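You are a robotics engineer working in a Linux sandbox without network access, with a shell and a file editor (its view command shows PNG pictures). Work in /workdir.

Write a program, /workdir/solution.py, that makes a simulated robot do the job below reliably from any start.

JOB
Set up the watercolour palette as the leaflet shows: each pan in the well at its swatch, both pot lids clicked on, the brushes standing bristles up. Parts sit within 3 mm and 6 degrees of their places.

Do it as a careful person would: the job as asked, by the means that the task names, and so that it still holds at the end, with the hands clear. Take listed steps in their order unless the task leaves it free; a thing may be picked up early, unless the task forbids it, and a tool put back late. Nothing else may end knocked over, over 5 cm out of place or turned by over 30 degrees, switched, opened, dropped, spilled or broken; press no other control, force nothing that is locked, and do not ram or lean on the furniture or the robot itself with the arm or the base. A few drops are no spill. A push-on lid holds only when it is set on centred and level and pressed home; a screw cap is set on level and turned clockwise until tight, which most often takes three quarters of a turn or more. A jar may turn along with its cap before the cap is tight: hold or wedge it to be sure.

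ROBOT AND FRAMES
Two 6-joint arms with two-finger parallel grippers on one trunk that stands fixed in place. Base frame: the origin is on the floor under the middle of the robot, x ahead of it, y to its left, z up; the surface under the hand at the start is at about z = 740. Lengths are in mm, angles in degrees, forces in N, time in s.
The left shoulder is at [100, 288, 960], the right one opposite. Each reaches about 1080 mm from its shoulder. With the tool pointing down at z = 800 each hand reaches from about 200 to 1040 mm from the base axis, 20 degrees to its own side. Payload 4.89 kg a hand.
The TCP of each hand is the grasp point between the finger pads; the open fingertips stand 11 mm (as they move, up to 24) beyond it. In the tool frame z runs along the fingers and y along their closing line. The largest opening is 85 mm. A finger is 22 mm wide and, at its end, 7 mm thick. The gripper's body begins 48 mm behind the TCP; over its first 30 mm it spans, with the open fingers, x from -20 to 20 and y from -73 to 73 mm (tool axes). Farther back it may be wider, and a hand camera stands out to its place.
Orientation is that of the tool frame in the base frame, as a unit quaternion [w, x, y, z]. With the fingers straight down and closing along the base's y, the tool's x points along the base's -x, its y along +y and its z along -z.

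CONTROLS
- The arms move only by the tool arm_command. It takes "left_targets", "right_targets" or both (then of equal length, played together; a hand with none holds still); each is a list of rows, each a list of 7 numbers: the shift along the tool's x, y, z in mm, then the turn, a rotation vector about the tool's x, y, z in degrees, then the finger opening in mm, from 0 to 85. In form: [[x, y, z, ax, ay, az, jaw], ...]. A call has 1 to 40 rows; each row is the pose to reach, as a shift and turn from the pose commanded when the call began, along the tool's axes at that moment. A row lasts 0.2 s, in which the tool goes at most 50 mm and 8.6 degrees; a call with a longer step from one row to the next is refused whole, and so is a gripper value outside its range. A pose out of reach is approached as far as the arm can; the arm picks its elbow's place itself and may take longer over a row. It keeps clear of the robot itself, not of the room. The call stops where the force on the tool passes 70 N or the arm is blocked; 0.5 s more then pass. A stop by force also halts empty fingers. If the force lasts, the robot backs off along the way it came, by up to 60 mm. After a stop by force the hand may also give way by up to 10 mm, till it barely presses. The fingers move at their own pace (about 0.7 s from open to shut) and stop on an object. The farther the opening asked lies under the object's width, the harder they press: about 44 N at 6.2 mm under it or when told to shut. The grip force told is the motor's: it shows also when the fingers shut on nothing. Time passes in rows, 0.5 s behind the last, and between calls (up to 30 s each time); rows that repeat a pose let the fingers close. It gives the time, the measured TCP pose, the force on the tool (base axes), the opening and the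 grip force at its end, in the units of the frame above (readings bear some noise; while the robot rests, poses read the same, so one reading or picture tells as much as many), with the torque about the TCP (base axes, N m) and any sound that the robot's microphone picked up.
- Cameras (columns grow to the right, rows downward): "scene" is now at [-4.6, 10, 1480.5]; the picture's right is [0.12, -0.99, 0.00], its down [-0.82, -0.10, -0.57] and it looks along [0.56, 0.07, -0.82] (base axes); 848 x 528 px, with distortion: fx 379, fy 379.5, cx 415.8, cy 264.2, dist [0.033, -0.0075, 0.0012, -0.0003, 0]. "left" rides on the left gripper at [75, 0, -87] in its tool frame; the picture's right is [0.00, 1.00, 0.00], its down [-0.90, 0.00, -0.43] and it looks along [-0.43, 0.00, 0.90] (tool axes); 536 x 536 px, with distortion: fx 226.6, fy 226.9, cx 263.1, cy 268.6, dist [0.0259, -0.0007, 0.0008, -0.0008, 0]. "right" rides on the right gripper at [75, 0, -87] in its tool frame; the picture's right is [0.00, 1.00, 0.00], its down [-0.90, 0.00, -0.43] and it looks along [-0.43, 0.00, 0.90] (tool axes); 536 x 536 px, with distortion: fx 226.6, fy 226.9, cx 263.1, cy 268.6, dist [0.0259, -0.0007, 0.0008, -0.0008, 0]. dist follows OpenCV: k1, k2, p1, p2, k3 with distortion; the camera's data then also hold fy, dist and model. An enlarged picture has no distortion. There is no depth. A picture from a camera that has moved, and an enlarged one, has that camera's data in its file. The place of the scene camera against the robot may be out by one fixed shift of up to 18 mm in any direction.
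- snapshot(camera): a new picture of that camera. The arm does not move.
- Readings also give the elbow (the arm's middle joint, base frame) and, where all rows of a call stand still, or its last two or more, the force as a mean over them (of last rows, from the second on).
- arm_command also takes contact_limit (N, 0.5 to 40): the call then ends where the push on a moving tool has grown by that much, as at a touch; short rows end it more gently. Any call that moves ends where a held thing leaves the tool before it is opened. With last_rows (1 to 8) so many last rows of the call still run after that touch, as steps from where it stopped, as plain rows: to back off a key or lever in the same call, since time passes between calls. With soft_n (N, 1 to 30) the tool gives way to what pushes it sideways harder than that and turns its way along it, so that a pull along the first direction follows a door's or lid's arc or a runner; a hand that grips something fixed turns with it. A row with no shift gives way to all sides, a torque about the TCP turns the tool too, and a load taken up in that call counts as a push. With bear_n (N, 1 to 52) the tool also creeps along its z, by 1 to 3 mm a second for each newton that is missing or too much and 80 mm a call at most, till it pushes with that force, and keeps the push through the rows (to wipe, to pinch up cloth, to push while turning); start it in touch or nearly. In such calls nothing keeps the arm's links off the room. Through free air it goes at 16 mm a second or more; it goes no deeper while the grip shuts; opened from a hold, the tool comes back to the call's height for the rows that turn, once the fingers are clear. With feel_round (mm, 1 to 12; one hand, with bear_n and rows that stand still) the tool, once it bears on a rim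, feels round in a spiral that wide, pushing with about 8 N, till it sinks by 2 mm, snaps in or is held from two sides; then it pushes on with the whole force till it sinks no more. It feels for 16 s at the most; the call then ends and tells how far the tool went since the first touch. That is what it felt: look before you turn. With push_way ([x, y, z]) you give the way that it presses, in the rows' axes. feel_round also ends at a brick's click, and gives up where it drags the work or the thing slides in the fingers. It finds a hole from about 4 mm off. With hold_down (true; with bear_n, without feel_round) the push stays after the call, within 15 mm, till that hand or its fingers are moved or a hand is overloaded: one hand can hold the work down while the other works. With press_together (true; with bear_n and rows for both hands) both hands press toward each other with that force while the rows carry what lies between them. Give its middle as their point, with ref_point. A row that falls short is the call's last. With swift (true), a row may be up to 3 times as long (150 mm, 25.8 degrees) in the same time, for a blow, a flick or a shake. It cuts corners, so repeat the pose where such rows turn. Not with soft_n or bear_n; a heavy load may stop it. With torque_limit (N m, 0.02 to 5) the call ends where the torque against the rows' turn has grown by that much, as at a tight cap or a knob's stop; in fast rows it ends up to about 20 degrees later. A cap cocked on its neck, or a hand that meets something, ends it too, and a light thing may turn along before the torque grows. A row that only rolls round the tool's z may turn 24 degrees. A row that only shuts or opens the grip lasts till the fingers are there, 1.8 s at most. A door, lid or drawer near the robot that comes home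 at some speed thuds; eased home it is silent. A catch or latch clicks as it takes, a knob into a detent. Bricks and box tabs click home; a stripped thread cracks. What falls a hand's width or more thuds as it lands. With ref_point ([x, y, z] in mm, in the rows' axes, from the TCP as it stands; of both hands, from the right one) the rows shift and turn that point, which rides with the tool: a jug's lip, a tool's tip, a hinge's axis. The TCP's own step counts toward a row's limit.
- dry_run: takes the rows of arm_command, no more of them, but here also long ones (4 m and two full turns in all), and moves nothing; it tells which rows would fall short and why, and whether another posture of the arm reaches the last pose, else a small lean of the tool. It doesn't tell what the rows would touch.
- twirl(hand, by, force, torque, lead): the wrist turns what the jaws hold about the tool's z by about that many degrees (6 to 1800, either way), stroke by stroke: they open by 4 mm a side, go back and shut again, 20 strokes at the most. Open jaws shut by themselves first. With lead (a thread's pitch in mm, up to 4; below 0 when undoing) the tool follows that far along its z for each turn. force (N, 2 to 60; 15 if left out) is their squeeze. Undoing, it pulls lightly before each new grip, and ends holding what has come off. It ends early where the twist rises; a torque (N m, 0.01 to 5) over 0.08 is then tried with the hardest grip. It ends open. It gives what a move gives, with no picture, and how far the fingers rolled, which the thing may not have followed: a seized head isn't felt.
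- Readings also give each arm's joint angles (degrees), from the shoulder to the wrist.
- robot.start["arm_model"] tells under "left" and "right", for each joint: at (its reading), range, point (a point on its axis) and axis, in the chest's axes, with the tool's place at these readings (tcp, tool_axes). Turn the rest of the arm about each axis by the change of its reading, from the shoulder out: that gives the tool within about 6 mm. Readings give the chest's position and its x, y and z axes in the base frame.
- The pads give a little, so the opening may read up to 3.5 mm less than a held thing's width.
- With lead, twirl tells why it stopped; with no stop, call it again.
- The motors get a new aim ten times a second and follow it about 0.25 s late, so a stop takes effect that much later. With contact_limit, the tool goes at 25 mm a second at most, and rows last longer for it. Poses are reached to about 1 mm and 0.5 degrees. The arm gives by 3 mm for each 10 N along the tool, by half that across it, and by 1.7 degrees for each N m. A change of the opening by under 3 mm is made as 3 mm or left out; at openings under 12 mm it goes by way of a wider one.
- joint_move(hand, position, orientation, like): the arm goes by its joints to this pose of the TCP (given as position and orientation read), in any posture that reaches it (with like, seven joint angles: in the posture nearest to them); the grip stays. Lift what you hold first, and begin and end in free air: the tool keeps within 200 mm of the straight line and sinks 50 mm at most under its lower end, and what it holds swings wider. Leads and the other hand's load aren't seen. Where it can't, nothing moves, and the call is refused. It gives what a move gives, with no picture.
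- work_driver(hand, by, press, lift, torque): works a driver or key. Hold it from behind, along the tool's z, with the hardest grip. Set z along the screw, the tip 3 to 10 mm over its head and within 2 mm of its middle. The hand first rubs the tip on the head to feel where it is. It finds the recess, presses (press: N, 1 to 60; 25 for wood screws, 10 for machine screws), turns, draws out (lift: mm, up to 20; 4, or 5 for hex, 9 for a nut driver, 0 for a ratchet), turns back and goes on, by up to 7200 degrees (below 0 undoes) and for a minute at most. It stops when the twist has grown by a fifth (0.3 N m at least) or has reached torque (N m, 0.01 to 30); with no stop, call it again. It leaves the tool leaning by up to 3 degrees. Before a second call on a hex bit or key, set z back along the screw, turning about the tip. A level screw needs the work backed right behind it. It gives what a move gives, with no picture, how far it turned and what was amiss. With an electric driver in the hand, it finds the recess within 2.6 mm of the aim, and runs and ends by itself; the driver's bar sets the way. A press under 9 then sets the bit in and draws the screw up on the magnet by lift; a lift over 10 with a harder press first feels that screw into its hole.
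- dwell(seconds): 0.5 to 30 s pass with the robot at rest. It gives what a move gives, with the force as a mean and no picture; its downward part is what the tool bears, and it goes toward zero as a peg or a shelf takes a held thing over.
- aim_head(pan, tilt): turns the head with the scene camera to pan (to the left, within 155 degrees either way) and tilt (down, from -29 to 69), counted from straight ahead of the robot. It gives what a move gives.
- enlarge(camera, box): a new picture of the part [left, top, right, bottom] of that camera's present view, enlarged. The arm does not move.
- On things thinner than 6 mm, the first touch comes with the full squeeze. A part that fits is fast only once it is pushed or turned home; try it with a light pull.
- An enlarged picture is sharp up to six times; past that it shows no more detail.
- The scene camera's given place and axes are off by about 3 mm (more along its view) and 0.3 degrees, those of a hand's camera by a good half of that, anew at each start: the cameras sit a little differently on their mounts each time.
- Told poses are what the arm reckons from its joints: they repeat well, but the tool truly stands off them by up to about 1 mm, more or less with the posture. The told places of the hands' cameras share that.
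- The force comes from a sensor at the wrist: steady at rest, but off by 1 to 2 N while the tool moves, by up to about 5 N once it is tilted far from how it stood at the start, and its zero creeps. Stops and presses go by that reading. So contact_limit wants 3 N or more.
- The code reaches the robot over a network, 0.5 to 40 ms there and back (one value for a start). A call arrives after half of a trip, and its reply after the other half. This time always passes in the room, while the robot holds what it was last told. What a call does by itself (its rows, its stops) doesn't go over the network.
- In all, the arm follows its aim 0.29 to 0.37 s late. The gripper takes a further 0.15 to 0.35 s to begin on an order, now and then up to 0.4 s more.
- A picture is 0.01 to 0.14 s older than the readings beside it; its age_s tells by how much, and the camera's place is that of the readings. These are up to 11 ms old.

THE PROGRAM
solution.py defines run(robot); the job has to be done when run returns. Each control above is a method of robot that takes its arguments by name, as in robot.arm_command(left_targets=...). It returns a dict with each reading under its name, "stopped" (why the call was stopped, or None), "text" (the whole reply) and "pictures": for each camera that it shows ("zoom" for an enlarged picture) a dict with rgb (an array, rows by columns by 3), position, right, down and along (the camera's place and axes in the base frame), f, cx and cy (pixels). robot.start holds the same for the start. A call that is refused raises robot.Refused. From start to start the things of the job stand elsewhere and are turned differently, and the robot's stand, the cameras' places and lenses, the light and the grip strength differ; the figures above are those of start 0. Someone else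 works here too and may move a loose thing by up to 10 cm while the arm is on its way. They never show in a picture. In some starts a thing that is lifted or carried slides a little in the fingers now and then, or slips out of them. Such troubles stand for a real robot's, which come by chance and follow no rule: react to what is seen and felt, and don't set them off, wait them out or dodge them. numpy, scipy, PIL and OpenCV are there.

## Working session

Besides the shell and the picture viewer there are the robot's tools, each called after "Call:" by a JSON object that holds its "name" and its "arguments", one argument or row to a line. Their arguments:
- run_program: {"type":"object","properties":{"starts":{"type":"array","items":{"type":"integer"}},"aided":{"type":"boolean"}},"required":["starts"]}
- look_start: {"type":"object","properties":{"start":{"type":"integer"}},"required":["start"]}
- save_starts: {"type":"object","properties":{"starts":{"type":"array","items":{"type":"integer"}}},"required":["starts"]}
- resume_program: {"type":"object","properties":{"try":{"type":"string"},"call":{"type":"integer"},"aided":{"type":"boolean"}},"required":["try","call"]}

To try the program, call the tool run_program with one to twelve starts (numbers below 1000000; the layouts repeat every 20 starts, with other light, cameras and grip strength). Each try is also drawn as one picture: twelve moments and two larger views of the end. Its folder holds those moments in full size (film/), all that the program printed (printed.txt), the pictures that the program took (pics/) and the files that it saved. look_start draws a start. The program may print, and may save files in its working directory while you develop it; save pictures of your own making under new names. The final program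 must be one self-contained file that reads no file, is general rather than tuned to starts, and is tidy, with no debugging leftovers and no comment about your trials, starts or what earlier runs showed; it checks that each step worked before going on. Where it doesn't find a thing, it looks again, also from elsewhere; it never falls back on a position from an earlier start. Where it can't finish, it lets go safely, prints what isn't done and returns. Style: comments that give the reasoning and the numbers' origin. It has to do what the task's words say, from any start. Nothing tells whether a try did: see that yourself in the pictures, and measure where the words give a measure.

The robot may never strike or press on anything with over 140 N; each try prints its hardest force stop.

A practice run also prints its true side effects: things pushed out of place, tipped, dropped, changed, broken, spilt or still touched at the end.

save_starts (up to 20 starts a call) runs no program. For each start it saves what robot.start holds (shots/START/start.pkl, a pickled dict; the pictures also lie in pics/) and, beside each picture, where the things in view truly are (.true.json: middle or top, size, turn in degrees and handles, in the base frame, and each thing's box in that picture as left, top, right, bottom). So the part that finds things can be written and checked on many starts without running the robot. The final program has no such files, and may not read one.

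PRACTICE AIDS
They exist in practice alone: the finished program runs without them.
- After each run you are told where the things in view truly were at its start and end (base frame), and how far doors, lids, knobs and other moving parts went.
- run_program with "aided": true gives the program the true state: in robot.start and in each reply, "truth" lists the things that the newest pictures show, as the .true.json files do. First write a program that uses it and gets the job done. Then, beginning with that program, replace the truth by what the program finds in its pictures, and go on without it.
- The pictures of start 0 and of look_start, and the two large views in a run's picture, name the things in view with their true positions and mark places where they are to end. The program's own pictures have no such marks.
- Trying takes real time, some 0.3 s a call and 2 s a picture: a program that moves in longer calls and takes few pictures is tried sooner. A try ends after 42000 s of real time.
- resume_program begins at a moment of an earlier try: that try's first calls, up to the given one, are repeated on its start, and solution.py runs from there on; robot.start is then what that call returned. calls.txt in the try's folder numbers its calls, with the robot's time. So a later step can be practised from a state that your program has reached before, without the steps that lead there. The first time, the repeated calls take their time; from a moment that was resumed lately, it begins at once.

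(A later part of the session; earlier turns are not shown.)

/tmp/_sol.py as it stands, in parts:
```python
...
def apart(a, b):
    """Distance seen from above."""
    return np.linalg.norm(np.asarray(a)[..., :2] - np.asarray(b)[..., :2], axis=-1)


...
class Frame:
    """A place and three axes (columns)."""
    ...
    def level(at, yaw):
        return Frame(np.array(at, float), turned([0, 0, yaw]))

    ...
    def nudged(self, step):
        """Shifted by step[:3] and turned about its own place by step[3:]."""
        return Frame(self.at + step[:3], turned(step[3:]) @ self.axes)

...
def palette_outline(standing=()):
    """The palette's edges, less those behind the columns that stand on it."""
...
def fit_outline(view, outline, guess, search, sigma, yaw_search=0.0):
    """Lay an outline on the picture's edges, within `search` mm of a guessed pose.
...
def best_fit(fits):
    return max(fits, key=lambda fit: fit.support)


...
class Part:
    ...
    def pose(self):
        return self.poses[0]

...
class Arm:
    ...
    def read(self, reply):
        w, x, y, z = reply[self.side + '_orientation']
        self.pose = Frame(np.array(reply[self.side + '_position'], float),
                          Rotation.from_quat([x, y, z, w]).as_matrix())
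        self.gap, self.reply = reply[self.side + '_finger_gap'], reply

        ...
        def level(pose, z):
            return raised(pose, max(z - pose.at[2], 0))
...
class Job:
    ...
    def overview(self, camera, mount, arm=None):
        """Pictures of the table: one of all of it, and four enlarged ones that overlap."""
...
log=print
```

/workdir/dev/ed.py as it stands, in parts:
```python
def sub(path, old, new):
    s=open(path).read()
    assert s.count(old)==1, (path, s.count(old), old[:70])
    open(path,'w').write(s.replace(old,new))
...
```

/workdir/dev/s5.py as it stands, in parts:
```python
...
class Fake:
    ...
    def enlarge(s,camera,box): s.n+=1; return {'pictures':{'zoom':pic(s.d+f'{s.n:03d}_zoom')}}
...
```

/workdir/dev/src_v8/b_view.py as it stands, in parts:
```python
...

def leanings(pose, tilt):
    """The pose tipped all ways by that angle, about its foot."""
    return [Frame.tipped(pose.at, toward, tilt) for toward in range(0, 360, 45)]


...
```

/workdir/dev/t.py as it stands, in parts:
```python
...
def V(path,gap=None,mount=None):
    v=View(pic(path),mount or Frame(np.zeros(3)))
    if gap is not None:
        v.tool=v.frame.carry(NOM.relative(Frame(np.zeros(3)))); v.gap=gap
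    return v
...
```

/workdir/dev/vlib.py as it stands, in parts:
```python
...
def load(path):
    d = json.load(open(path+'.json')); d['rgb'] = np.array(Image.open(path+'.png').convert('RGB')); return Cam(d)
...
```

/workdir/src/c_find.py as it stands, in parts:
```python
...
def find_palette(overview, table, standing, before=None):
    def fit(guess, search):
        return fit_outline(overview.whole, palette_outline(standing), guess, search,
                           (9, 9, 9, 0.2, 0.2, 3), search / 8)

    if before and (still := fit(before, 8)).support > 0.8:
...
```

```bash
cd /workdir && awk '/^== inner lid/{p=1} p' runs/037_start51/log.txt | grep -v "route\|^cost\|DRY" | cut -c1-190 | head -150
```

```text
== inner lid 444.7 677
plan left lean -9 yaw [-36. -36.] cost 2.17 from [ 787.95 -138.17  740.  ] 0 0 to [698.88 245.32 782.5 ]
  SHORT [ 1.37  1.33 -2.01] [-0.2, 0.8, 0.2]
  located [ 790.99 -138.87  739.9 ] off [ 3.04 -0.7  -0.1 ] [ 0.24  0.79 99.  ]
  down [ 0.13  0.13 -0.12] None
  gripped 40.4 28.6 [0.0, 0.1, 0.5]
  slid? 0.65 [ 3.49  0.34 26.17] 0.8 0.68
  held [ 3.38  0.33 26.32] moved [ 0.9  -0.24 -0.53] [ 1.04  0.65 76.  ]
  palette [759.34 176.72 761.61] [ 94.86   0.33   0.94 189.  ]
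  lowered [-0.02  1.15  7.87] [-0.71  0.1   7.97] [0.1, 0.5, 0.6]
  slid? 0.74 [ 3.21  0.18 26.31] 0.7 0.71
  held [ 3.32  0.18 26.14] moved [-0.06 -0.15  0.19] [ 0.33  0.74 76.  ]
  palette [759.4  176.65 761.46] [ 94.89   0.34   0.96 178.  ]
  lowered [-0.08 -0.11  8.21] [-0.02 -0.58  8.11] [-0.2, 0.6, 0.1]
  slid? 0.72 [ 3.66  0.46 25.87] 0.3 0.72
  held [ 3.51  0.48 26.08] moved [0.02 0.37 0.04] [ 0.06  0.72 81.  ]
  palette [759.33 176.66 761.35] [ 94.9    0.37   0.96 178.  ]
  lowered [-0.2  -0.07  8.09] [-0.13 -0.48  8.09] [0.0, 0.2, 0.7]
  slid? 0.65 [ 3.7   0.23 26.21] 0.4 0.69
  held [ 3.44  0.28 26.56] moved [-0.02 -0.25 -0.47] [ 0.83  0.65 76.  ]
  palette [759.28 176.7  761.31] [ 94.9    0.39   0.96 180.  ]
  lowered [ 0.62 -0.2   8.21] [-0.2  -0.43  7.72] [0.1, -0.5, -0.4]
TROUBLE it does not go into its place
  SHORT [-1.1 -2.3 -0.2] [-0.3, -0.2, -0.2]
survey palette [759.13 176.98 762.02] 94.99 0.99 leaflet [903.88 248.05 740.  ] block [ 582.25 -106.31  767.  ] 0.76
== inner lid 560.9 800
plan right lean -9 yaw [-60.  60.] cost 2.59 from [ 788.95 -137.17  740.  ] 0 0 to [698.98 245.   782.5 ]
  uneven 0.017
  located [ 791.79 -138.75  738.74] off [ 2.84 -1.58 -1.26] [ 0.2   0.81 98.  ]
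  down [-0.04  1.04  0.15] None
  gripped 40.0 26.2 [-0.3, -0.2, 0.6]
  slid? 0.79 [ 3.87 -0.32 26.2 ] 1.1 0.78
  held [ 3.89 -0.32 26.16] moved [ 0.06 -0.53 -0.19] [ 1.1   0.79 76.  ]
  palette [759.83 178.03 761.23] [ 94.95   0.08   0.95 142.  ]
  lowered [0.63 0.17 8.2 ] [0.63 0.17 8.2 ] [0.2, 0.0, 0.5]
  slid? 0.79 [ 4.05 -0.36 25.98] 0.3 0.8
  held [ 4.11 -0.35 25.89] moved [-0.1  -0.24  0.24] [ 0.22  0.79 74.  ]
  palette [759.54 177.94 761.2 ] [ 94.94   0.05   0.95 144.  ]
  lowered [ 0.53 -0.52  8.55] [ 0.75 -0.33  8.75] [-0.3, -0.3, 2.2]
  held [ 4.03 -0.14 25.68] moved [-0.16  0.15  0.22] [ 1.02  0.8  73.  ]
  palette [759.57 177.75 761.36] [ 94.96   0.04   0.97 145.  ]
  lowered [ 0.36 -0.12  8.52] [0.47 0.07 8.62] [0.5, 0.1, 2.9]
  held [ 3.98 -0.14 26.03] moved [ 0.05  0.07 -0.34] [ 0.15  0.81 73.  ]
  palette [759.52 177.87 761.34] [ 94.96   0.04   0.94 152.  ]
  lowered [0.12 0.1  8.39] [-0.1  -0.18  8.39] [0.2, 0.1, 2.6]
TROUBLE it does not go into its place
survey palette [759.   176.9  762.15] 94.86 0.99 leaflet [903.85 247.92 740.  ] block [ 582.24 -106.29  767.  ] 0.77
== inner lid 560.9 905
plan right lean -9 yaw [108.  72.] cost 2.78 from [ 789.96 -137.17  740.  ] 0 0 to [699.01 245.07 782.5 ]
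  uneven 0.018
  located [ 791.49 -135.99  738.52] off [ 1.54  1.19 -1.48] [ 0.15  0.87 98.  ]
  down [ 0.34 -0.51 -0.13] None
  gripped 40.8 32.2 [-0.1, -0.1, -0.3]
  slid? 0.78 [ 3.69 -0.21 25.33] 0.6 0.8
  held [ 3.75 -0.21 25.25] moved [ 0.12 -0.3   0.45] [ 0.61  0.78 80.  ]
  palette [759.29 177.46 761.91] [ 94.95   0.13   0.95 107.  ]
  lowered [-0.15 -0.28  8.12] [-0.37 -0.43  8.12] [0.7, -0.4, 0.2]
  slid? 0.74 [ 3.46 -0.23 25.61] 0.3 0.74
  held [ 3.49 -0.23 25.57] moved [ 0.12  0.28 -0.27] [ 0.31  0.74 82.  ]
  palette [759.11 177.68 761.66] [ 94.96   0.19   0.93 113.  ]
  lowered [0.59 0.13 8.17] [0.32 0.08 8.27] [0.7, 0.1, 0.5]
  slid? 0.77 [ 3.69 -0.27 25.66] 0.3 0.76
  held [ 3.72 -0.27 25.62] moved [-0.03 -0.22 -0.09] [ 0.29  0.77 81.  ]
  palette [759.22 177.64 761.74] [ 94.97   0.2    0.93 111.  ]
  lowered [0.6  0.15 7.94] [0.32 0.28 8.04] [-0.1, -0.8, 2.1]
  slid? 0.78 [ 3.5  -0.43 25.45] 0.3 0.78
  held [ 3.57 -0.41 25.34] moved [0.16 0.06 0.3 ] [ 0.26  0.78 83.  ]
  palette [759.31 177.65 761.89] [ 94.95   0.2    0.92 111.  ]
  lowered [-0.09 -0.24  7.73] [ 0.4  -0.26  7.83] [0.5, 0.0, 2.2]
TROUBLE it does not go into its place
  SHORT [-1.9  1.7  0.6] [0.1, -0.2, -0.4]
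survey palette [758.58 176.85 762.46] 94.79 0.99 leaflet [903.77 247.88 740.  ] block [ 582.35 -106.25  766.99] 0.76
== inner lid 560.9 1008
plan left lean -9 yaw [-72. -36.] cost 2.85 from [ 787.95 -138.17  740.  ] 0 0 to [698.67 245.08 782.5 ]
  SHORT [ 1.42  1.47 -0.01] [-0.4, 0.1, 0.2]
  uneven 0.018
  located [ 791.01 -139.86  739.85] off [ 3.06 -1.69 -0.15] [ 0.04  0.79 98.  ]
  down [-0.34  0.76 -0.06] None
  gripped 40.8 32.0 [-0.4, -0.2, 0.1]
  slid? 0.68 [ 3.29  0.12 26.32] 0.5 0.7
  held [ 3.22  0.13 26.43] moved [ 0.28 -0.04 -0.56] [ 0.63  0.68 77.  ]
  palette [759.6 176.7 761.6] [ 94.88   0.3    0.93 187.  ]
  lowered [-0.4   0.33  8.66] [0.07 0.09 7.86] [-0.2, 0.4, 0.3]
  slid? 0.59 [ 3.06  0.17 26.56] 0.8 0.56
  held [ 3.16  0.17 26.39] moved [0.07 0.01 0.04] [ 0.44  0.59 77.  ]
  palette [759.44 176.39 761.61] [ 94.88   0.36   0.95 181.  ]
  lowered [-0.1   0.33  7.89] [-0.   -0.11  7.69] [-0.4, 0.0, 0.3]
  slid? 0.63 [ 3.24  0.08 26.34] 0.4 0.65
  held [ 3.16  0.09 26.45] moved [-0.05 -0.07 -0.05] [ 0.55  0.63 77.  ]
  palette [759.39 176.59 761.59] [ 94.89   0.39   0.94 178.  ]
  lowered [-0.64 -0.09  7.61] [-0.43 -0.96  7.61] [-0.3, 0.4, 0.4]
  slid? 0.7 [ 3.19  0.39 26.  ] 0.3 0.68
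  held [ 3.07  0.39 26.16] moved [0.22 0.22 0.3 ] [ 0.47  0.7  83.  ]
  palette [759.57 176.64 761.56] [ 94.9    0.41   0.96 177.  ]
  lowered [-0.4  -0.11  8.79] [-0.45 -0.61  8.09] [-0.4, -0.1, 0.0]
TROUBLE it does not go into its place
survey palette [759.12 176.89 762.02] 94.98 0.99 leaflet [903.84 247.97 740.  ] block [ 582.28 -106.24  767.  ] 0.77
== inner lid 765.2 1124
plan left lean -17 yaw [  0. -24.] cost 3.17 from [ 788.95 -137.17  740.  ] 0 0 to [698.98 244.92 782.5 ]
  uneven 0.035
  located [ 792.53 -137.62  740.26] off [ 3.58 -0.44  0.26] [ 0.14  0.85 99.  ]
  down [ 0.21  0.62 -0.27] None
  gripped 40.8 31.7 [-0.4, 0.3, 0.4]
  slid? 0.72 [ 7.1   0.21 26.23] 0.3 0.71
  held [ 7.14  0.2  26.17] moved [ 0.31  0.08 -0.48] [ 0.22  0.72 83.  ]
  palette [759.56 176.74 761.98] [ 94.86   0.18   0.95 276.  ]
  lowered [-0.36 -0.67  1.95] [-0.17 -0.98  7.55] [0.2, 0.0, 2.4]
  palette [759.22 176.89 761.84] [ 94.91   0.24   0.96 274.  ]
  check [-0.18 -0.86  1.05] [ 0.31  9.6   0.72 99.  ]
   touch [ 0.25 -0.33  2.1 ] [0.4, -0.2, 1.1] 
  REPLY 800.0 snap None [703.8 243.4 821.3] 0.0
   15 [ 0.3  -1.16  0.49] [-1.5, -0.3, 14.6] snap
  palette [759.48 176.81 761.72] [ 94.9    0.24   0.96 279.  ]
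  check [-0.14 -1.07 -0.2 ] [ 0.33 34.56  0.73 99.  ]
survey palette [759.12 177.02 762.04] 94.93 0.99 leaflet [903.87 248.04 740.  ] block [ 582.28 -106.23  767.  ] 0.76
== outer lid 806.5 1179
plan left lean 0 yaw [-60. -60.] cost 2.11 from [ 681.83 -144.18  740.  ] 0 0 to [694.68 295.92 782.5 ]
  uneven 0.015
  located [ 683.74 -144.91  739.76] off [ 1.92 -0.73 -0.24] [ 0.33  0.81 97.  ]
  down [-0.34  0.41 -0.73] None
  gripped 40.4 25.4 [0.0, 0.5, 3.0]
  slid? 0.55 [-0.98  0.58 24.89] 0.2 0.56
  held [-1.    0.58 24.93] moved [ 0.75 -0.14 -0.99] [ 0.36  0.55 78.  ]
  palette [759.23 176.26 761.95] [ 94.85   0.18   0.96 132.  ]
  lowered [0.24 0.16 8.81] [-0.26  0.2   7.61] [-0.9, 0.2, 0.1]
  slid? 0.58 [-1.81  0.38 27.13] 16.1 0.62
  held [-0.65  0.43 24.59] moved [-0.31  0.23  0.34] [ 0.17  0.58 80.  ]
  palette [759.16 176.56 762.04] [ 94.85   0.32   0.97 133.  ]
  lowered [ 0.06 -0.32  8.39] [ 0.46 -0.26  7.59] [-0.9, 0.0, 0.0]
  slid? 0.6 [-0.19  0.16 24.29] 0.7 0.61
  held [-0.64  0.37 24.99] moved [-0.06 -0.02 -0.4 ] [ 0.23  0.6  80.  ]
  palette [759.01 176.59 761.81] [ 94.82   0.37   0.96 135.  ]
  lowered [0.   0.01 8.16] [0.05 0.6  7.36] [-0.9, 0.0, 0.6]
  slid? 0.57 [-0.68  0.25 24.65] 0.4 0.57
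  held [-0.6   0.23 24.53] moved [-0.13 -0.04  0.46] [ 0.5   0.57 75.  ]
  palette [759.17 176.42 761.75] [ 94.84   0.43   0.97 133.  ]
  lowered [-0.16  0.15  8.41] [-0.07  0.14  7.81] [-0.7, -0.1, 0.9]
TROUBLE it does not go into its place
survey palette [758.87 176.93 762.27] 94.91 0.99 leaflet [903.83 248.03 740.  ] block [ 582.29 -106.21  766.99] 0.76
== outer lid 873.6 1295
plan left lean 0 yaw [24. 60.] cost 2.45 from [ 682.83 -144.18  740.  ] 0 0 to [694.44 295.85 782.5 ]
  uneven 0.037
  located [ 684.27 -143.5   739.98] off [ 1.44  0.68 -0.02] [ 0.11  0.89 97.  ]
  down [ 0.53 -0.1   0.26] None
  gripped 40.8 32.1 [-0.7, 0.3, 1.1]
  held [ 0.99  0.31 25.1 ] moved [-0.51 -0.26 -0.18] [ 0.34  0.83 81.  ]
  palette [757.71 176.19 763.26] [94.76  0.09  0.93 42.  ]
TROUBLE the palette is not where it was
survey palette [758.85 177.01 762.23] 94.85 0.99 leaflet [904.11 244.86 740.  ] block [ 582.28 -106.24  766.99] 0.76
== outer lid 910.3 1339
```

```bash
cd /workdir && cat dev/xres.py dev/xmodel.py | cut -c1-200 | head -40; cat dev/ins.py; awk '/^== inner pot/{p=1} /^== inner lid/{p=0} p' runs/037_start51/log.txt | grep -v "route\|^cost\|DRY" | cut -c1-190; cat runs/037_start51/printed.txt; cat dev/ed.py
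```

```text
# resume: robot.start lacks the model, so it is taken from the saved start
import pickle
class Patched:
    def __init__(self, robot):
        self._robot, self.Refused = robot, robot.Refused
        self.start = dict(robot.start)
        self.start['arm_model'] = MODEL
        self.start['pictures'] = {side: robot.snapshot(camera=side)['pictures'][side] for side in ('left', 'right')}
    def __getattr__(self, name):
        return getattr(self._robot, name)
def run(robot):
    log(list(robot.start))
    job = Job(Patched(robot))
    for arm in job.arms: arm.go(raised(arm.aim, max(0, 1000 - arm.aim.at[2])))
    job.run()

MODEL = {'left': {'point': [[60.0, 420.0, 0.0]]}, 'right': {'point': [[60.0, -420.0, 0.0]]}}
import glob,re,collections,sys
import numpy as np
st=collections.defaultdict(collections.Counter); rows=[]
for f in sorted(sum([glob.glob('runs/%s_start*/log.txt'%p) for p in sys.argv[1:]],[])):
    for blk in open(f).read().split('\n== ')[1:]:
        kind=re.match(r'(\D+) ',blk).group(1).split()[-1]
        for pick in blk.split('  gripped')[1:]:
            n=len(re.findall('lowered',pick))
            if n: st[kind][('F' if 'does not go into' in pick else n)]+=1
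            if kind=='lid' and n:
                side=re.findall(r'plan (\w+)',blk)[-1]
                lo=re.findall(r'lowered \[(.*?)\] \[(.*?)\]',pick); he=re.findall(r'held .*\] \[(.*?)\]',pick); pa=re.findall(r'  palette \[.*?\] \[(.*?)\]',pick)
                if n>1: rows.append((f.split('/')[1],blk[:9],side,[np.array(b.split(),float).round(1).tolist() for a,b in lo],he[0].split()[1],pa[0].split()[2]))
for k,v in st.items(): print(k,dict(v))
for r in rows: print(*r)
== inner pot 404.7 563
plan left lean 0 yaw [-24. -60.] cost 1.0 from [721.97 -80.38 740.  ] 0 0 to [698.99 245.03 757.5 ]
  located [723.41 -80.11 740.1 ] off [1.44 0.27 0.1 ] [  0.13   0.75 185.  ]
  down [0.19 0.21 0.1 ] None
  gripped 35.6 28.9 [-0.2, 0.4, 0.9]
  held [-0.06  0.39 37.22] moved [ 0.48 -0.05 -0.42] [  0.42   0.81 151.  ]
  palette [759.26 176.19 762.3 ] [ 94.82   0.11   0.88 112.  ]
  lowered [-0.29 -0.18 -0.62] [-0.36  0.09  2.07] [3.2, 0.1, 0.2]
  palette [759.29 176.55 761.86] [ 94.91   0.32   0.91 148.  ]
  check [-0.32  0.68 -0.56] [  0.92 -51.49   0.97 128.  ]
survey palette [759.22 176.98 761.83] 94.96 1.0 leaflet [903.76 248.02 740.  ] block [ 582.3  -106.2   766.98] 0.78
== outer pot 444.7 621
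plan right lean -17 yaw [-24.  60.] cost 2.0 from [906.36 -94.93 740.  ] 0 0 to [694.7  295.84 757.5 ]
  palette [759.58 175.67 759.68] [ 94.95   0.17   0.91 413.  ]
  palette [760.9  177.28 759.33] [ 94.93   0.07   0.95 477.  ]
  palette [758.67 176.4  760.46] [ 94.98   0.29   0.74 434.  ]
calibrated right [-0.83  0.09 -2.19 -0.03  0.02  0.03  0.06 -1.06 -0.03] 3.73
  located [909.1  -94.91 739.28] off [ 2.74  0.03 -0.72] [  0.1    0.86 187.  ]
  down [-0.38 -0.26 -0.2 ] None
  gripped 35.2 25.7 [-0.3, -0.4, 0.5]
  held [10.7  -0.36 37.43] moved [ 0.1  -0.54 -0.2 ] [  0.04   0.9  147.  ]
  palette [759.58 178.06 761.46] [94.93  0.09  0.97 98.  ]
  lowered [ 0.81 -0.66 -0.59] [ 0.58 -0.94  2.61] [-0.1, 1.2, 1.7]
  palette [759.71 178.1  761.86] [ 94.9    0.26   1.   135.  ]
  check [ 0.63 -0.56 -0.53] [   0.37 -174.89    0.97  128.  ]
survey palette [758.75 177.06 762.34] 94.76 0.99 leaflet [903.84 248.05 740.  ] block [ 582.3  -106.29  766.98] 0.78
inner lid: it does not go into its place
inner lid: it does not go into its place
inner lid: it does not go into its place
inner lid: it does not go into its place
outer lid: it does not go into its place
outer lid: the palette is not where it was
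The palette is set up.
def sub(path, old, new):
    s=open(path).read()
    assert s.count(old)==1, (path, s.count(old), old[:70])
    open(path,'w').write(s.replace(old,new))
def cut(path, start, end, new):
    s=open(path).read()
    assert s.count(start)==1, (path, s.count(start), start)
    i=s.index(start); j=s.index(end,i) if end else len(s)
    open(path,'w').write(s[:i]+new+s[j:])
A='/workdir/src/a_head.py'; B='/workdir/src/b_view.py'; C='/workdir/src/c_find.py'; D='/workdir/src/d_arm.py'; J='/workdir/src/e_job.py'
```

```bash
cd /workdir && python dev/ins.py 03[3-7] 2>&1 | tail -30; grep -n -B12 -A12 "fell short" runs/037_start54/log.txt | cut -c1-200
```

```text
pan {1: 260, 2: 4}
dish {1: 21, 2: 1}
pot {1: 45, 2: 1}
lid {1: 36, 2: 6, 'F': 9, 3: 3}
brush {1: 54, 2: 2}
033_start10 outer lid right [[-0.0, -0.0, 8.4], [-0.2, -0.0, 1.9]] 0.92 0.95
033_start19 outer lid right [[-0.2, -0.7, 8.8], [-0.5, -0.5, 8.4]] 0.86 0.98
033_start6 outer lid right [[-0.5, 0.4, 4.4], [0.0, 0.5, 7.7], [-0.0, 0.3, 8.0], [0.1, 0.6, 7.9]] 0.61 0.98
036_start41 inner lid right [[0.0, -0.1, 8.2], [-0.2, -0.3, 2.1]] 0.8 1.
036_start41 outer lid right [[-0.6, -0.6, 8.8], [0.0, 0.1, 8.6], [-0.3, -0.0, 2.0]] 0.83 0.92
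036_start42 outer lid right [[-0.2, -0.2, 8.8], [0.1, 0.1, 2.2]] 0.88 0.82
036_start44 outer lid right [[-0.6, 0.7, 8.8], [-0.2, -0.2, 2.2]] 0.87 0.87
036_start45 outer lid right [[0.0, 1.1, 7.8], [0.4, 0.5, 8.3], [-0.0, -0.4, 8.1], [-0.4, 0.2, 8.2]] 0.6 0.67
036_start47 inner lid left [[-0.1, 1.0, 8.5], [0.3, 0.0, 7.9]] 0.78 1.
037_start51 inner lid left [[-0.7, 0.1, 8.0], [-0.0, -0.6, 8.1], [-0.1, -0.5, 8.1], [-0.2, -0.4, 7.7]] 0.65 0.94
037_start51 inner lid right [[0.6, 0.2, 8.2], [0.8, -0.3, 8.8], [0.5, 0.1, 8.6], [-0.1, -0.2, 8.4]] 0.79 0.95
037_start51 inner lid right [[-0.4, -0.4, 8.1], [0.3, 0.1, 8.3], [0.3, 0.3, 8.0], [0.4, -0.3, 7.8]] 0.78 0.95
037_start51 inner lid left [[0.1, 0.1, 7.9], [-0.0, -0.1, 7.7], [-0.4, -1.0, 7.6], [-0.4, -0.6, 8.1]] 0.68 0.93
037_start51 outer lid left [[-0.3, 0.2, 7.6], [0.5, -0.3, 7.6], [0.0, 0.6, 7.4], [-0.1, 0.1, 7.8]] 0.55 0.96
037_start52 inner lid left [[0.2, 0.3, 8.8], [0.4, 0.7, 8.9], [-0.0, 0.2, 1.8]] 0.78 1.
037_start59 outer lid right [[0.3, -0.1, 8.8], [0.5, -0.1, 8.4], [0.5, -0.3, 8.6], [-0.4, -0.1, 8.5]] 0.74 0.85
037_start59 outer lid left [[-0.6, 0.4, 8.5], [0.5, 0.1, 8.8], [0.6, -0.0, 8.9], [0.2, 0.1, 8.6]] 0.9 1.
037_start59 outer lid right [[-0.3, 0.1, 9.0], [-0.8, 0.2, 8.6], [-0.1, 0.2, 2.1]] 0.75 0.78
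272-survey palette [744.33 145.41 762.06] -89.43 0.97 leaflet [905.52 125.22 740.02] block [ 577.91 -194.51  766.99] 0.9
273-cost [0.14]
274-== outer lid 412.4 708
275-plan right lean 0 yaw [12. 48.] cost 2.01 from [ 818.99 -179.24  740.  ] 0 0 to [799.56  21.96 782.5 ]
276-  route 3 z 1150 925 least 34.1 ends 34.1
277-  located [ 819.89 -178.56  739.41] off [ 0.91  0.69 -0.59] [ 0.06  0.91 97.  ]
278-  down [ 1.21 -0.74  0.03] None
279-  gripped 40.8 35.3 [1.0, 0.0, 0.4]
280-  route 3 z 807 829 least 28.3 ends 21.6
281-  REPLY 510.5 None stopped in row 10 (right hand): the held thing left the tool; the commanded pose is now the measured one [803.9 -20.  824.4] 34.0
282-TROUBLE the right arm was stopped: stopped in row 10 (right hand): the held thing left the tool; the commanded pose is now the measured one
283-  SHORT [-0.9   1.5   8.69] [-5.6, -0.2, 16.1]
284:TROUBLE the right arm fell short
285-  route 3 z 925 1150 least 34.0 ends -1.0
286-  SHORT [-1.4  6.3  2.7] [1.8, 0.0, 0.3]
287-survey palette [744.21 145.38 762.13] -89.44 0.97 leaflet [906.2  121.87 740.02] block [ 578.   -194.49  766.99] 0.92
288-cost [0.14]
289-== outer lid 412.4 741
290-plan left lean -9 yaw [-36. -48.] cost 2.24 from [808.97 -72.11 740.  ] 0 0 to [799.43  21.91 782.5 ]
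291-  route 3 z 1150 925 least 34.3 ends 34.3
292-  uneven 0.026
293-  located [809.17 -71.95 739.05] off [ 0.2   0.16 -0.95] [ 0.16  0.87 98.  ]
294-  down [-0.45 -0.29 -0.76] None
295-  gripped 40.4 28.5 [-0.5, 0.7, 0.3]
296-  route 3 z 827 830 least 5.8 ends 6.2
```

```bash
cd /workdir && grep -n "bear_n" runs/037_start51/calls.txt | sed -n 1,40p | cut -c1-220; head -5 runs/037_start51/calls.txt | cut -c1-200; python - <<'E'
import pickle
calls=[]
with open('runs/037_start51/rec.pkl','rb') as f:
    while True:
        try: calls.append(pickle.load(f))
        except EOFError: break
for i,(n,k,r) in enumerate(calls):
    if 'bear_n' in k and r['clock']>440: print(i,n,r['clock'],k['bear_n'],r['left_position'],r['right_position'],r['stopped'])
E
```

```text
1 1.9 s arm_command
2 4.6 s arm_command
3 4.6 s snapshot
4 4.7 s enlarge
5 4.7 s enlarge
366 arm_command 477.3 6 [369.5, 368.2, 1150.6] [695.2, 297.3, 795.1] None
389 arm_command 517.9 6 [698.4, 244.2, 816.9] [370.0, -369.5, 1150.4] None
395 arm_command 525.2 6 [698.8, 244.1, 816.7] [370.0, -369.4, 1150.4] None
401 arm_command 532.5 6 [698.7, 243.7, 816.6] [370.0, -369.4, 1150.4] None
407 arm_command 539.9 6 [699.2, 243.6, 816.7] [370.0, -369.4, 1150.4] None
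435 arm_command 583.7 6 [370.2, 370.8, 1150.7] [698.6, 246.7, 816.1] None
441 arm_command 591.0 6 [370.2, 370.9, 1150.7] [699.1, 246.6, 816.2] None
447 arm_command 598.1 6 [370.2, 370.9, 1150.7] [699.1, 246.5, 816.2] None
453 arm_command 605.1 6 [370.2, 370.8, 1150.7] [699.3, 246.5, 816.4] None
481 arm_command 648.0 6 [370.2, 370.8, 1150.7] [698.5, 245.1, 815.8] None
487 arm_command 655.3 6 [370.2, 370.8, 1150.7] [697.6, 245.8, 815.9] None
493 arm_command 662.5 6 [370.2, 370.8, 1150.7] [697.8, 246.2, 815.8] None
499 arm_command 669.9 6 [370.2, 370.8, 1150.7] [698.3, 246.0, 815.6] None
526 arm_command 722.6 6 [698.2, 244.5, 816.8] [370.7, -370.4, 1150.5] None
532 arm_command 730.1 6 [698.6, 244.2, 816.7] [370.7, -370.5, 1150.5] None
538 arm_command 737.4 6 [698.5, 243.7, 816.7] [370.7, -370.5, 1150.5] None
544 arm_command 744.6 6 [698.9, 243.6, 816.9] [370.6, -370.5, 1150.5] None
570 arm_command 789.1 6 [700.0, 244.6, 811.0] [370.6, -370.5, 1150.5] None
578 arm_command 800.0 15 [703.8, 243.4, 821.3] [370.4, -370.5, 1150.5] None
599 arm_command 830.7 6 [694.6, 295.8, 815.2] [370.7, -370.4, 1150.5] None
605 arm_command 838.0 6 [695.1, 296.6, 815.2] [370.6, -370.5, 1150.5] None
611 arm_command 845.3 6 [694.8, 296.3, 815.3] [370.7, -370.5, 1150.5] None
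617 arm_command 852.5 6 [695.1, 295.9, 815.4] [370.6, -370.5, 1150.5] None
664 arm_command 936.5 6 [370.4, 369.1, 1151.6] [695.3, 296.6, 810.7] None
672 arm_command 947.7 15 [370.2, 369.0, 1151.7] [699.6, 300.2, 820.3] None
673 arm_command 949.9 27 [369.6, 368.5, 1151.7] [699.5, 299.9, 819.0] None
695 arm_command 990.0 6 [752.8, 310.1, 834.8] [371.6, -370.2, 1150.0] None
718 arm_command 1027.6 6 [809.6, 317.0, 829.7] [371.4, -370.3, 1150.0] None
```

```bash
cd /workdir && sed -n 386,392p runs/037_start51/calls.txt && cat > solution.py <<'E'
import numpy as np
from scipy.spatial.transform import Rotation
def run(robot):
    s = robot.start
    w, x, y, z = s['left_orientation']
    R = Rotation.from_quat([x, y, z, w]).as_matrix()
    print(s['left_position'], s['left_contact_force'], s['left_finger_gap'])
    down = (np.array([0, 0, -1.0]) @ R).tolist()
    r = robot.arm_command(left_targets=[[0, 0, 0, 0, 0, 0, 34]] * 2, bear_n=8, feel_round=2, push_way=down)
    print(r['stopped']); print(r['text'][:900]); print(r['clock'] - s['clock'])
    r = robot.arm_command(left_targets=[[0, 0, 0, 0, 0, 0, 34]] * 2)
    print(r['left_position'], r['left_contact_force'])
    r = robot.arm_command(left_targets=[[0, 0, 0, 0, 0, 0, 48]] * 3)
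    print(r['left_position'], r['left_contact_force'])
    r = robot.arm_command(left_targets=[[*(-k * 10 * np.array(down)), 0, 0, 0, 48] for k in range(1, 5)])
    robot.enlarge(camera='left', box=[150, 150, 390, 390])
E
```

```text
386 512.6 s enlarge
387 514.1 s arm_command
388 516.3 s arm_command
389 517.9 s arm_command
390 519.0 s arm_command
391 520.0 s arm_command
392 520.1 s enlarge
```

Call:
{"name": "resume_program", "arguments": {
  "try": "037_start51",
  "call": 390
}}

```text
start 51: the program ran to its end; ended at 528 s after 5 calls; force stops 0; side effects: none; picture: runs/038_start51/film.png
truly, at the start (base frame, mm): wooden palette middle [759.0, 177.0, 751.0], turned 95.0 degrees; deep white pan middle [670.0, 454.0, 746.0], turned 145.0 degrees; deep silver pan middle [555.0, 161.0, 746.0], turned -68.0 degrees; deep gold pan middle [525.0, 419.0, 746.0], turned 126.0 degrees; deep copper pan middle [780.0, 376.0, 746.0], turned 4.0 degrees; deep bronze pan middle [625.0, 225.0, 746.0], turned -77.0 degrees; deep red pan middle [757.0, 485.0, 746.0], turned -92.0 degrees; deep pink pan middle [523.0, 252.0, 746.0], turned 116.0 degrees; deep purple pan middle [834.0, 381.0, 746.0], turned -73.0 degrees; deep blue pan middle [598.0, 89.0, 746.0], turned -108.0 degrees; deep teal pan middle [595.0, 357.0, 746.0], turned -71.0 degrees; deep green pan middle [594.0, 476.0, 746.0], turned 57.0 degrees; deep black pan middle [735.0, 429.0, 746.0], turned 4.0 degrees; steel water pot middle [908.0, -94.0, 757.0], turned 167.0 degrees; steel water pot middle [723.0, -80.0, 757.0], turned -122.0 degrees; mixing dish middle [792.0, -24.0, 748.0], turned 178.0 degrees
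truly, at the end (base frame, mm): wooden palette middle [759.0, 177.0, 751.0], turned 95.0 degrees; deep white pan middle [712.0, 50.0, 763.0], turned 97.0 degrees; deep silver pan middle [708.0, 98.0, 763.0], turned -128.0 degrees; deep gold pan middle [704.0, 146.0, 763.0], turned 43.0 degrees; deep copper pan middle [700.0, 194.0, 763.0], turned 27.0 degrees; deep bronze pan middle [765.0, 55.0, 763.0], turned -77.0 degrees; deep red pan middle [762.0, 103.0, 763.0], turned -93.0 degrees; deep pink pan middle [757.0, 151.0, 763.0], turned 69.0 degrees; deep purple pan middle [753.0, 199.0, 763.0], turned -145.0 degrees; deep blue pan middle [819.0, 60.0, 763.0], turned -95.0 degrees; deep teal pan middle [815.0, 108.0, 763.0], turned -130.0 degrees; deep green pan middle [811.0, 156.0, 763.0], turned 56.0 degrees; deep black pan middle [807.0, 204.0, 763.0], turned -56.0 degrees; steel water pot middle [695.0, 296.0, 774.0], turned -109.0 degrees; steel water pot middle [698.0, 245.0, 774.0], turned -156.0 degrees; mixing dish middle [792.0, 258.0, 765.0], turned -170.0 degrees
[697.5, 244.1, 817.0] [0.1, 0.5, 0.6] 40.4
stopped in row 2 (left hand): it sank and bears again, or is held from two sides; the commanded pose is now the measured one
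clock: 523.8
left_position: [698.9, 243.8, 810.1]
left_orientation: [0.063, 0.309, 0.949, -0.019]
left_contact_force: [0.0, 0.0, 2.1]
left_mean force: [-0.51, -0.16, 6.9]
left_moment: [0.04, -0.01, -0.01]
left_finger_gap: 40.4
left_finger_force: 28.2
left_joint angles: [2.2, 34.0, 0.0, 100.1, 140.5, 85.9, -33.6]
left_elbow: [297.0, 404.1, 1312.0]
right_position: [370.1, -369.6, 1150.3]
right_orientation: [0.001, -0.002, 1.0, -0.001]
right_contact_force: [0.0, -0.2, -0.4]
right_mean force: [0.12, 0.05, -0.46]
right_moment: [0.02, 0.0, 0.0]
right_finger_gap: 43.6
right_finger_force: 0.0
right_joint angles: [-16.0, -28.6, 0.0, 110.0, 81.5, 90.0, -16.1]
right_elbow: [-134.1, -357.1, 1333.0]
left joints allow a turn about the tool's z of: [140.0, -200.0]
the left tool went since the first touch: [0.9, -0.1, -6.5]
chest position: [0.0, -0.1, 960.0]
chest axes: [[1.0, 0.0, 0.0001], [0.0, 1.0, 0
4.7999999999999545
[698.9, 243.8, 810.1] [0.2, -0.1, 1.2]
[698.8, 243.9, 809.3] [-0.5, -0.2, -0.1]
```

```bash
cd /workdir && cat > solution.py <<'E'
import numpy as np
from scipy.spatial.transform import Rotation
def run(robot):
    r = robot.start
    w, x, y, z = r['left_orientation']
    R = Rotation.from_quat([x, y, z, w]).as_matrix()
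    down = np.array([0, 0, -1.0]) @ R
    def go(d, **k):
        r = robot.arm_command(left_targets=[[*(np.array(d) * s @ R), 0, 0, 0, 34] for s in (0.25, 0.5, 0.75, 1, 1)], **k)
        print('go', d, r['left_position'], r['left_contact_force'], r['stopped']); return r
    for off in ([-3.5, 0, 0], [5, 3.5, 0], [-2, -2, 0]):
        go([0, 0, 817 + 6 - r['left_position'][2]]); go(off); r0 = go([0, 0, -8], contact_limit=4)
        r = robot.arm_command(left_targets=[[0, 0, 0, 0, 0, 0, 34]] * 2, bear_n=8, feel_round=2, push_way=down.tolist())
        print(r['stopped'], r['clock'] - r0['clock'], r['left_position'], r['left_contact_force'], [l for l in r['text'].split('\n') if 'went' in l or 'heard' in l])
        robot.enlarge(camera='left', box=[150, 150, 390, 390])
        r = go([0, 0, 0])
    go([0, 0, 20])
    robot.enlarge(camera='left', box=[150, 150, 390, 390])
E
```

```text
(no output)
```

Call:
{"name": "resume_program", "arguments": {
  "try": "037_start51",
  "call": 390
}}

```text
start 51: the program ran to its end; ended at 581 s after 20 calls; force stops 0; side effects: paint lid0 is still touched; picture: runs/039_start51/film.png
truly, at the start (base frame, mm): wooden palette middle [759.0, 177.0, 751.0], turned 95.0 degrees; deep white pan middle [670.0, 454.0, 746.0], turned 145.0 degrees; deep silver pan middle [555.0, 161.0, 746.0], turned -68.0 degrees; deep gold pan middle [525.0, 419.0, 746.0], turned 126.0 degrees; deep copper pan middle [780.0, 376.0, 746.0], turned 4.0 degrees; deep bronze pan middle [625.0, 225.0, 746.0], turned -77.0 degrees; deep red pan middle [757.0, 485.0, 746.0], turned -92.0 degrees; deep pink pan middle [523.0, 252.0, 746.0], turned 116.0 degrees; deep purple pan middle [834.0, 381.0, 746.0], turned -73.0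 degrees; deep blue pan middle [598.0, 89.0, 746.0], turned -108.0 degrees; deep teal pan middle [595.0, 357.0, 746.0], turned -71.0 degrees; deep green pan middle [594.0, 476.0, 746.0], turned 57.0 degrees; deep black pan middle [735.0, 429.0, 746.0], turned 4.0 degrees; steel water pot middle [908.0, -94.0, 757.0], turned 167.0 degrees; steel water pot middle [723.0, -80.0, 757.0], turned -122.0 degrees; mixing dish middle [792.0, -24.0, 748.0], turned 178.0 degrees
truly, at the end (base frame, mm): wooden palette middle [759.0, 177.0, 751.0], turned 95.0 degrees; deep white pan middle [712.0, 50.0, 763.0], turned 97.0 degrees; deep silver pan middle [708.0, 98.0, 763.0], turned -128.0 degrees; deep gold pan middle [704.0, 146.0, 763.0], turned 43.0 degrees; deep copper pan middle [700.0, 194.0, 763.0], turned 27.0 degrees; deep bronze pan middle [765.0, 55.0, 763.0], turned -77.0 degrees; deep red pan middle [762.0, 103.0, 763.0], turned -93.0 degrees; deep pink pan middle [757.0, 151.0, 763.0], turned 69.0 degrees; deep purple pan middle [753.0, 199.0, 763.0], turned -145.0 degrees; deep blue pan middle [819.0, 60.0, 763.0], turned -95.0 degrees; deep teal pan middle [815.0, 108.0, 763.0], turned -130.0 degrees; deep green pan middle [811.0, 156.0, 763.0], turned 56.0 degrees; deep black pan middle [807.0, 204.0, 763.0], turned -56.0 degrees; steel water pot middle [695.0, 296.0, 774.0], turned -109.0 degrees; steel water pot middle [698.0, 245.0, 774.0], turned -141.0 degrees; mixing dish middle [792.0, 258.0, 765.0], turned -170.0 degrees
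go [0, 0, 6.0] [698.3, 244.0, 822.9] [-0.5, 0.1, -0.7] None
go [-3.5, 0, 0] [694.4, 243.6, 823.4] [0.4, 0.1, -0.4] None
go [0, 0, -8] [694.8, 243.3, 817.0] [-0.1, 0.0, 0.9] stopped in row 5 (left hand): the force on the tool changed by as much as was asked; the commanded pose now lies on the row's line, as far along as the tool got
None 17.299999999999955 [695.5, 243.9, 816.0] [-2.9, 0.6, 8.7] ['the left tool went since the first touch: [0.5, 0.7, -0.7]']
go [0, 0, 0] [695.5, 243.8, 815.9] [-3.0, 0.8, 8.5] None
go [0, 0, 7.100000000000023] [695.7, 244.2, 819.4] [-0.3, -0.1, -0.6] None
go [5, 3.5, 0] [701.1, 247.8, 819.8] [-0.6, -0.3, -0.5] None
go [0, 0, -8] [701.1, 247.6, 816.7] [-0.1, 0.1, 0.4] stopped in row 4 (left hand): the force on the tool changed by as much as was asked; the commanded pose now lies on the row's line, as far along as the tool got
None 17.199999999999932 [701.6, 248.4, 815.2] [-3.4, -2.8, 6.6] ['the left tool went since the first touch: [0.7, 0.5, -1.1]']
go [0, 0, 0] [701.6, 248.4, 815.2] [-3.3, -3.4, 6.7] None
go [0, 0, 7.7999999999999545] [702.3, 248.7, 819.5] [0.0, 0.3, -0.8] None
go [-2, -2, 0] [700.4, 247.3, 819.4] [0.2, 0.3, -0.6] None
go [0, 0, -8] [701.0, 246.8, 815.8] [-0.4, 0.2, 1.1] stopped in row 5 (left hand): the force on the tool changed by as much as was asked; the commanded pose now lies on the row's line, as far along as the tool got
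stopped in row 2 (left hand): it sank and bears again, or is held from two sides; the commanded pose is now the measured one 6.100000000000023 [698.8, 244.3, 808.8] [-0.3, 0.0, 1.4] ['the left tool went since the first touch: [-2.3, -2.0, -6.6]']
go [0, 0, 0] [698.8, 244.4, 808.9] [-0.6, 0.0, 0.8] None
go [0, 0, 20] [698.4, 244.7, 828.0] [0.1, 0.2, -0.8] None
```

```bash
cd /workdir && python - <<'E'
import glob,re,numpy as np
rows=[]
for f in sorted(glob.glob('runs/03[3-7]_start*/log.txt')):
    for blk in open(f).read().split('\n== ')[1:]:
        name=re.match(r'(\D+) ',blk).group(1)
        for m in re.finditer(r'  palette \[(.*?)\] \[(.*?)\]',blk):
            v=np.array(m.group(2).split(),float); rows.append((v[3],v[2],name,f.split('/')[1]))
c=np.array([r[0] for r in rows]); s=np.array([r[1] for r in rows])
print(len(c),np.percentile(c,[0,0.5,1,2,5,10,50]),np.percentile(s,[0,0.5,1,2,5,10,50]))
for r in sorted(rows)[:25]: print(r)
print()
for r in sorted(rows,key=lambda r:r[1])[:15]: print(r)
E
```

```text
1107 [ 42.    66.    70.12  74.    82.3   94.6  218.  ] [0.66   0.7153 0.7412 0.81   0.86   0.91   0.99  ]
(np.float64(42.0), np.float64(0.93), 'outer lid', '037_start51')
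(np.float64(62.0), np.float64(1.0), 'red brush', '036_start49')
(np.float64(64.0), np.float64(1.0), 'red brush', '037_start52')
(np.float64(64.0), np.float64(1.0), 'red brush', '037_start55')
(np.float64(65.0), np.float64(1.0), 'red brush', '033_start6')
(np.float64(66.0), np.float64(1.0), 'red brush', '036_start45')
(np.float64(66.0), np.float64(1.0), 'red brush', '036_start47')
(np.float64(68.0), np.float64(1.0), 'outer lid', '036_start47')
(np.float64(68.0), np.float64(1.0), 'outer lid', '036_start47')
(np.float64(70.0), np.float64(1.0), 'outer lid', '033_start6')
(np.float64(70.0), np.float64(1.0), 'outer lid', '033_start6')
(np.float64(70.0), np.float64(1.0), 'red brush', '037_start59')
(np.float64(72.0), np.float64(1.0), 'inner lid', '035_start3')
(np.float64(72.0), np.float64(1.0), 'outer lid', '037_start54')
(np.float64(72.0), np.float64(1.0), 'outer lid', '037_start54')
(np.float64(72.0), np.float64(1.0), 'red brush', '033_start10')
(np.float64(72.0), np.float64(1.0), 'red brush', '037_start54')
(np.float64(73.0), np.float64(1.0), 'outer lid', '037_start58')
(np.float64(73.0), np.float64(1.0), 'outer lid', '037_start59')
(np.float64(73.0), np.float64(1.0), 'outer lid', '037_start59')
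(np.float64(73.0), np.float64(1.0), 'red brush', '037_start53')
(np.float64(74.0), np.float64(1.0), 'outer lid', '033_start6')
(np.float64(74.0), np.float64(1.0), 'outer lid', '037_start58')
(np.float64(74.0), np.float64(1.0), 'outer lid', '037_start59')
(np.float64(74.0), np.float64(1.0), 'outer lid', '037_start59')

(np.float64(83.0), np.float64(0.66), 'outer lid', '036_start45')
(np.float64(176.0), np.float64(0.67), 'red brush', '034_start19')
(np.float64(84.0), np.float64(0.67), 'outer lid', '036_start45')
(np.float64(84.0), np.float64(0.67), 'outer lid', '036_start45')
(np.float64(180.0), np.float64(0.71), 'red brush', '034_start19')
(np.float64(84.0), np.float64(0.71), 'outer lid', '036_start45')
(np.float64(122.0), np.float64(0.72), 'outer pot', '034_start19')
(np.float64(230.0), np.float64(0.73), 'copper pan', '034_start19')
(np.float64(181.0), np.float64(0.73), 'red brush', '034_start19')
(np.float64(126.0), np.float64(0.73), 'outer pot', '034_start19')
(np.float64(240.0), np.float64(0.74), 'gold pan', '034_start19')
(np.float64(434.0), np.float64(0.74), 'outer pot', '037_start51')
(np.float64(140.0), np.float64(0.76), 'inner pot', '034_start19')
(np.float64(98.0), np.float64(0.77), 'outer lid', '037_start52')
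(np.float64(86.0), np.float64(0.77), 'outer lid', '037_start59')
```

```bash
cd /workdir && cp -r src dev/src_v9 && python - <<'E'
exec(open('dev/ed.py').read())
sub(B,'''def leanings(pose, tilt):''','''def fit_palette(view, standing, guess, search, sigma):
    """From far off a fit may lock onto the palette's lower edge; then it begins from all round."""
    def fit(start, reach):
        return fit_outline(view, palette_outline(standing), start, reach, sigma, search / 9)

    fits = [fit(guess, search)]
    if fits[0].support < 0.7 and search > 12:
        fits += [fit(guess.nudged(np.r_[x, y, 0, 0, 0, 0]), search / 3)
                 for x, y in product(np.linspace(-0.75, 0.75, 4) * search, repeat=2)]
    return best_fit(fits)


def leanings(pose, tilt):''')
sub(C,'''        return fit_outline(overview.whole, palette_outline(standing), guess, search,
                           (9, 9, 9, 0.2, 0.2, 3), search / 8)
''','''        return fit_palette(overview.whole, standing, guess, search, (9, 9, 9, 0.2, 0.2, 3))
''')
E
cat > dev/cal.py <<'E'
exec(open('/workdir/dev/t.py').read())
import re
log=lambda *a:None
rng=np.random.default_rng(0)
bad=[0,0]; n=0; T=[0,0]
for run in sorted(glob.glob('runs/03[67]_start*'))[int(sys.argv[1])::2]:
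    text=open(run+'/log.txt').read()
    m=[x for x in re.findall(r'  palette \[(.*?)\] \[(.*?)\]',text) if float(x[1].split()[2])>0.8][0]
    true=Frame.level(np.array(m[0].split(),float),float(m[1].split()[0]))
    files=[f for f in sorted(glob.glob(run+'/pics/*_zoom.json'))[:14] if abs(json.load(open(f))['position'][2]-1012)<5][:3]
    for f in files:
        v=V(f[:-5],85)
        for k in range(3):
            a=rng.uniform(0,6.3); r=rng.uniform(12,28)
            guess=true.nudged(np.r_[r*np.cos(a),r*np.sin(a),rng.uniform(-8,3),0,0,rng.normal(0,.4)])
            t=time.time(); old=fit_outline(v,palette_outline([]),guess,25,(9,9,3,.5,.5,2),2.5); T[0]+=time.time()-t
            t=time.time(); new=fit_palette(v,[],guess,30,(9,9,3,.5,.5,2)); T[1]+=time.time()-t
            n+=1
            ok=[x.support>0.55 and apart(x.pose.at,true.at)<4 for x in (old,new)]
            bad[0]+=not ok[0]; bad[1]+=not ok[1]
            if not ok[1] or new.support<0.8: print(f,guess.at-true.at,round(old.support,2),round(new.support,2),new.pose.at-true.at,flush=True)
print(n,bad,np.array(T)/n)
E
(timeout 550 python dev/cal.py 0 > /tmp/c0.txt 2>&1 &) ; timeout 550 python dev/cal.py 1; sleep 5; cat /tmp/c0.txt
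```

```text
runs/036_start41/pics/011_zoom.json [-10.51 -12.48  -7.55] 0.93 0.71 [-0.01 -0.13 -1.22]
runs/036_start41/pics/016_zoom.json [-13.45 -12.17   2.97] 0.99 0.99 [ 0.54  5.28 -0.23]
runs/036_start41/pics/016_zoom.json [ -8.59 -20.7   -0.43] 0.99 0.99 [ 0.54  5.28 -0.24]
runs/036_start41/pics/016_zoom.json [15.52 17.71 -2.22] 0.99 0.99 [ 0.54  5.28 -0.25]
runs/036_start49/pics/010_zoom.json [-21.88  12.66  -7.89] 0.43 0.72 [ 0.11 47.98 -0.1 ]
runs/036_start49/pics/015_zoom.json [ 15.02 -13.47  -4.21] 1.0 1.0 [-3.7  -4.87  0.06]
runs/036_start49/pics/015_zoom.json [-6.08 13.63  1.68] 1.0 1.0 [-3.7  -4.86  0.07]
runs/036_start49/pics/015_zoom.json [-13.22 -23.93   2.18] 1.0 1.0 [-3.7  -4.87  0.07]
runs/037_start51/pics/015_zoom.json [-19.01 -10.33   2.59] 0.96 0.96 [-2.71 -3.34 -0.07]
runs/037_start51/pics/015_zoom.json [-23.9   -0.2   -6.05] 0.34 0.97 [-2.68 -3.26 -0.16]
runs/037_start51/pics/015_zoom.json [21.78  9.11 -7.03] 0.34 0.9 [-2.57 -3.31 -0.34]
runs/037_start53/pics/015_zoom.json [11.13 25.05  0.81] 1.0 1.0 [ 1.55  5.56 -0.16]
runs/037_start53/pics/015_zoom.json [  8.69 -19.83  -0.79] 1.0 1.0 [ 1.55  5.56 -0.16]
runs/037_start53/pics/015_zoom.json [23.25 10.14 -3.8 ] 1.0 1.0 [ 1.55  5.56 -0.16]
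runs/037_start55/pics/013_zoom.json [-12.2   14.14  -2.04] 1.0 1.0 [ 3.92 -1.12  0.33]
runs/037_start55/pics/013_zoom.json [-10.06   6.56   0.19] 1.0 1.0 [ 3.92 -1.12  0.33]
runs/037_start55/pics/013_zoom.json [14.91 17.86  1.03] 1.0 1.0 [ 3.92 -1.12  0.33]
runs/037_start55/pics/015_zoom.json [ 10.66 -15.47   2.78] 1.0 1.0 [6.4  0.93 0.18]
runs/037_start55/pics/015_zoom.json [-24.04  -0.76   2.05] 1.0 1.0 [6.39 0.93 0.18]
runs/037_start55/pics/015_zoom.json [ 15.48 -17.32  -4.77] 1.0 1.0 [6.4  0.93 0.17]
runs/037_start57/pics/015_zoom.json [  0.61 -19.02  -1.53] 1.0 1.0 [ 3.52  2.89 -0.01]
runs/037_start57/pics/015_zoom.json [ -2.26 -16.33  -5.9 ] 1.0 1.0 [ 3.52  2.89 -0.01]
runs/037_start57/pics/015_zoom.json [-18.08  -7.95   1.89] 1.0 1.0 [ 3.52  2.89 -0.  ]
90 [25, 22] [0.55 0.87]
runs/036_start40/pics/015_zoom.json [-13.45 -12.17   2.97] 1.0 1.0 [ 1.54  3.95 -0.63]
runs/036_start40/pics/015_zoom.json [ -8.59 -20.7   -0.43] 1.0 1.0 [ 1.54  3.95 -0.63]
runs/036_start40/pics/015_zoom.json [15.52 17.71 -2.22] 1.0 1.0 [ 1.54  3.95 -0.63]
runs/036_start46/pics/015_zoom.json [  7.95 -19.4   -4.83] 1.0 1.0 [2.72 6.06 0.01]
runs/036_start46/pics/015_zoom.json [  9.42 -19.91   2.55] 1.0 1.0 [2.72 6.06 0.02]
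runs/036_start46/pics/015_zoom.json [-20.27  -7.17   1.33] 1.0 1.0 [2.72 6.06 0.02]
runs/036_start48/pics/010_zoom.json [-21.88  12.66  -7.89] 0.61 0.67 [-0.56 47.96 -0.21]
87 [9, 7] [0.53 0.92]
```

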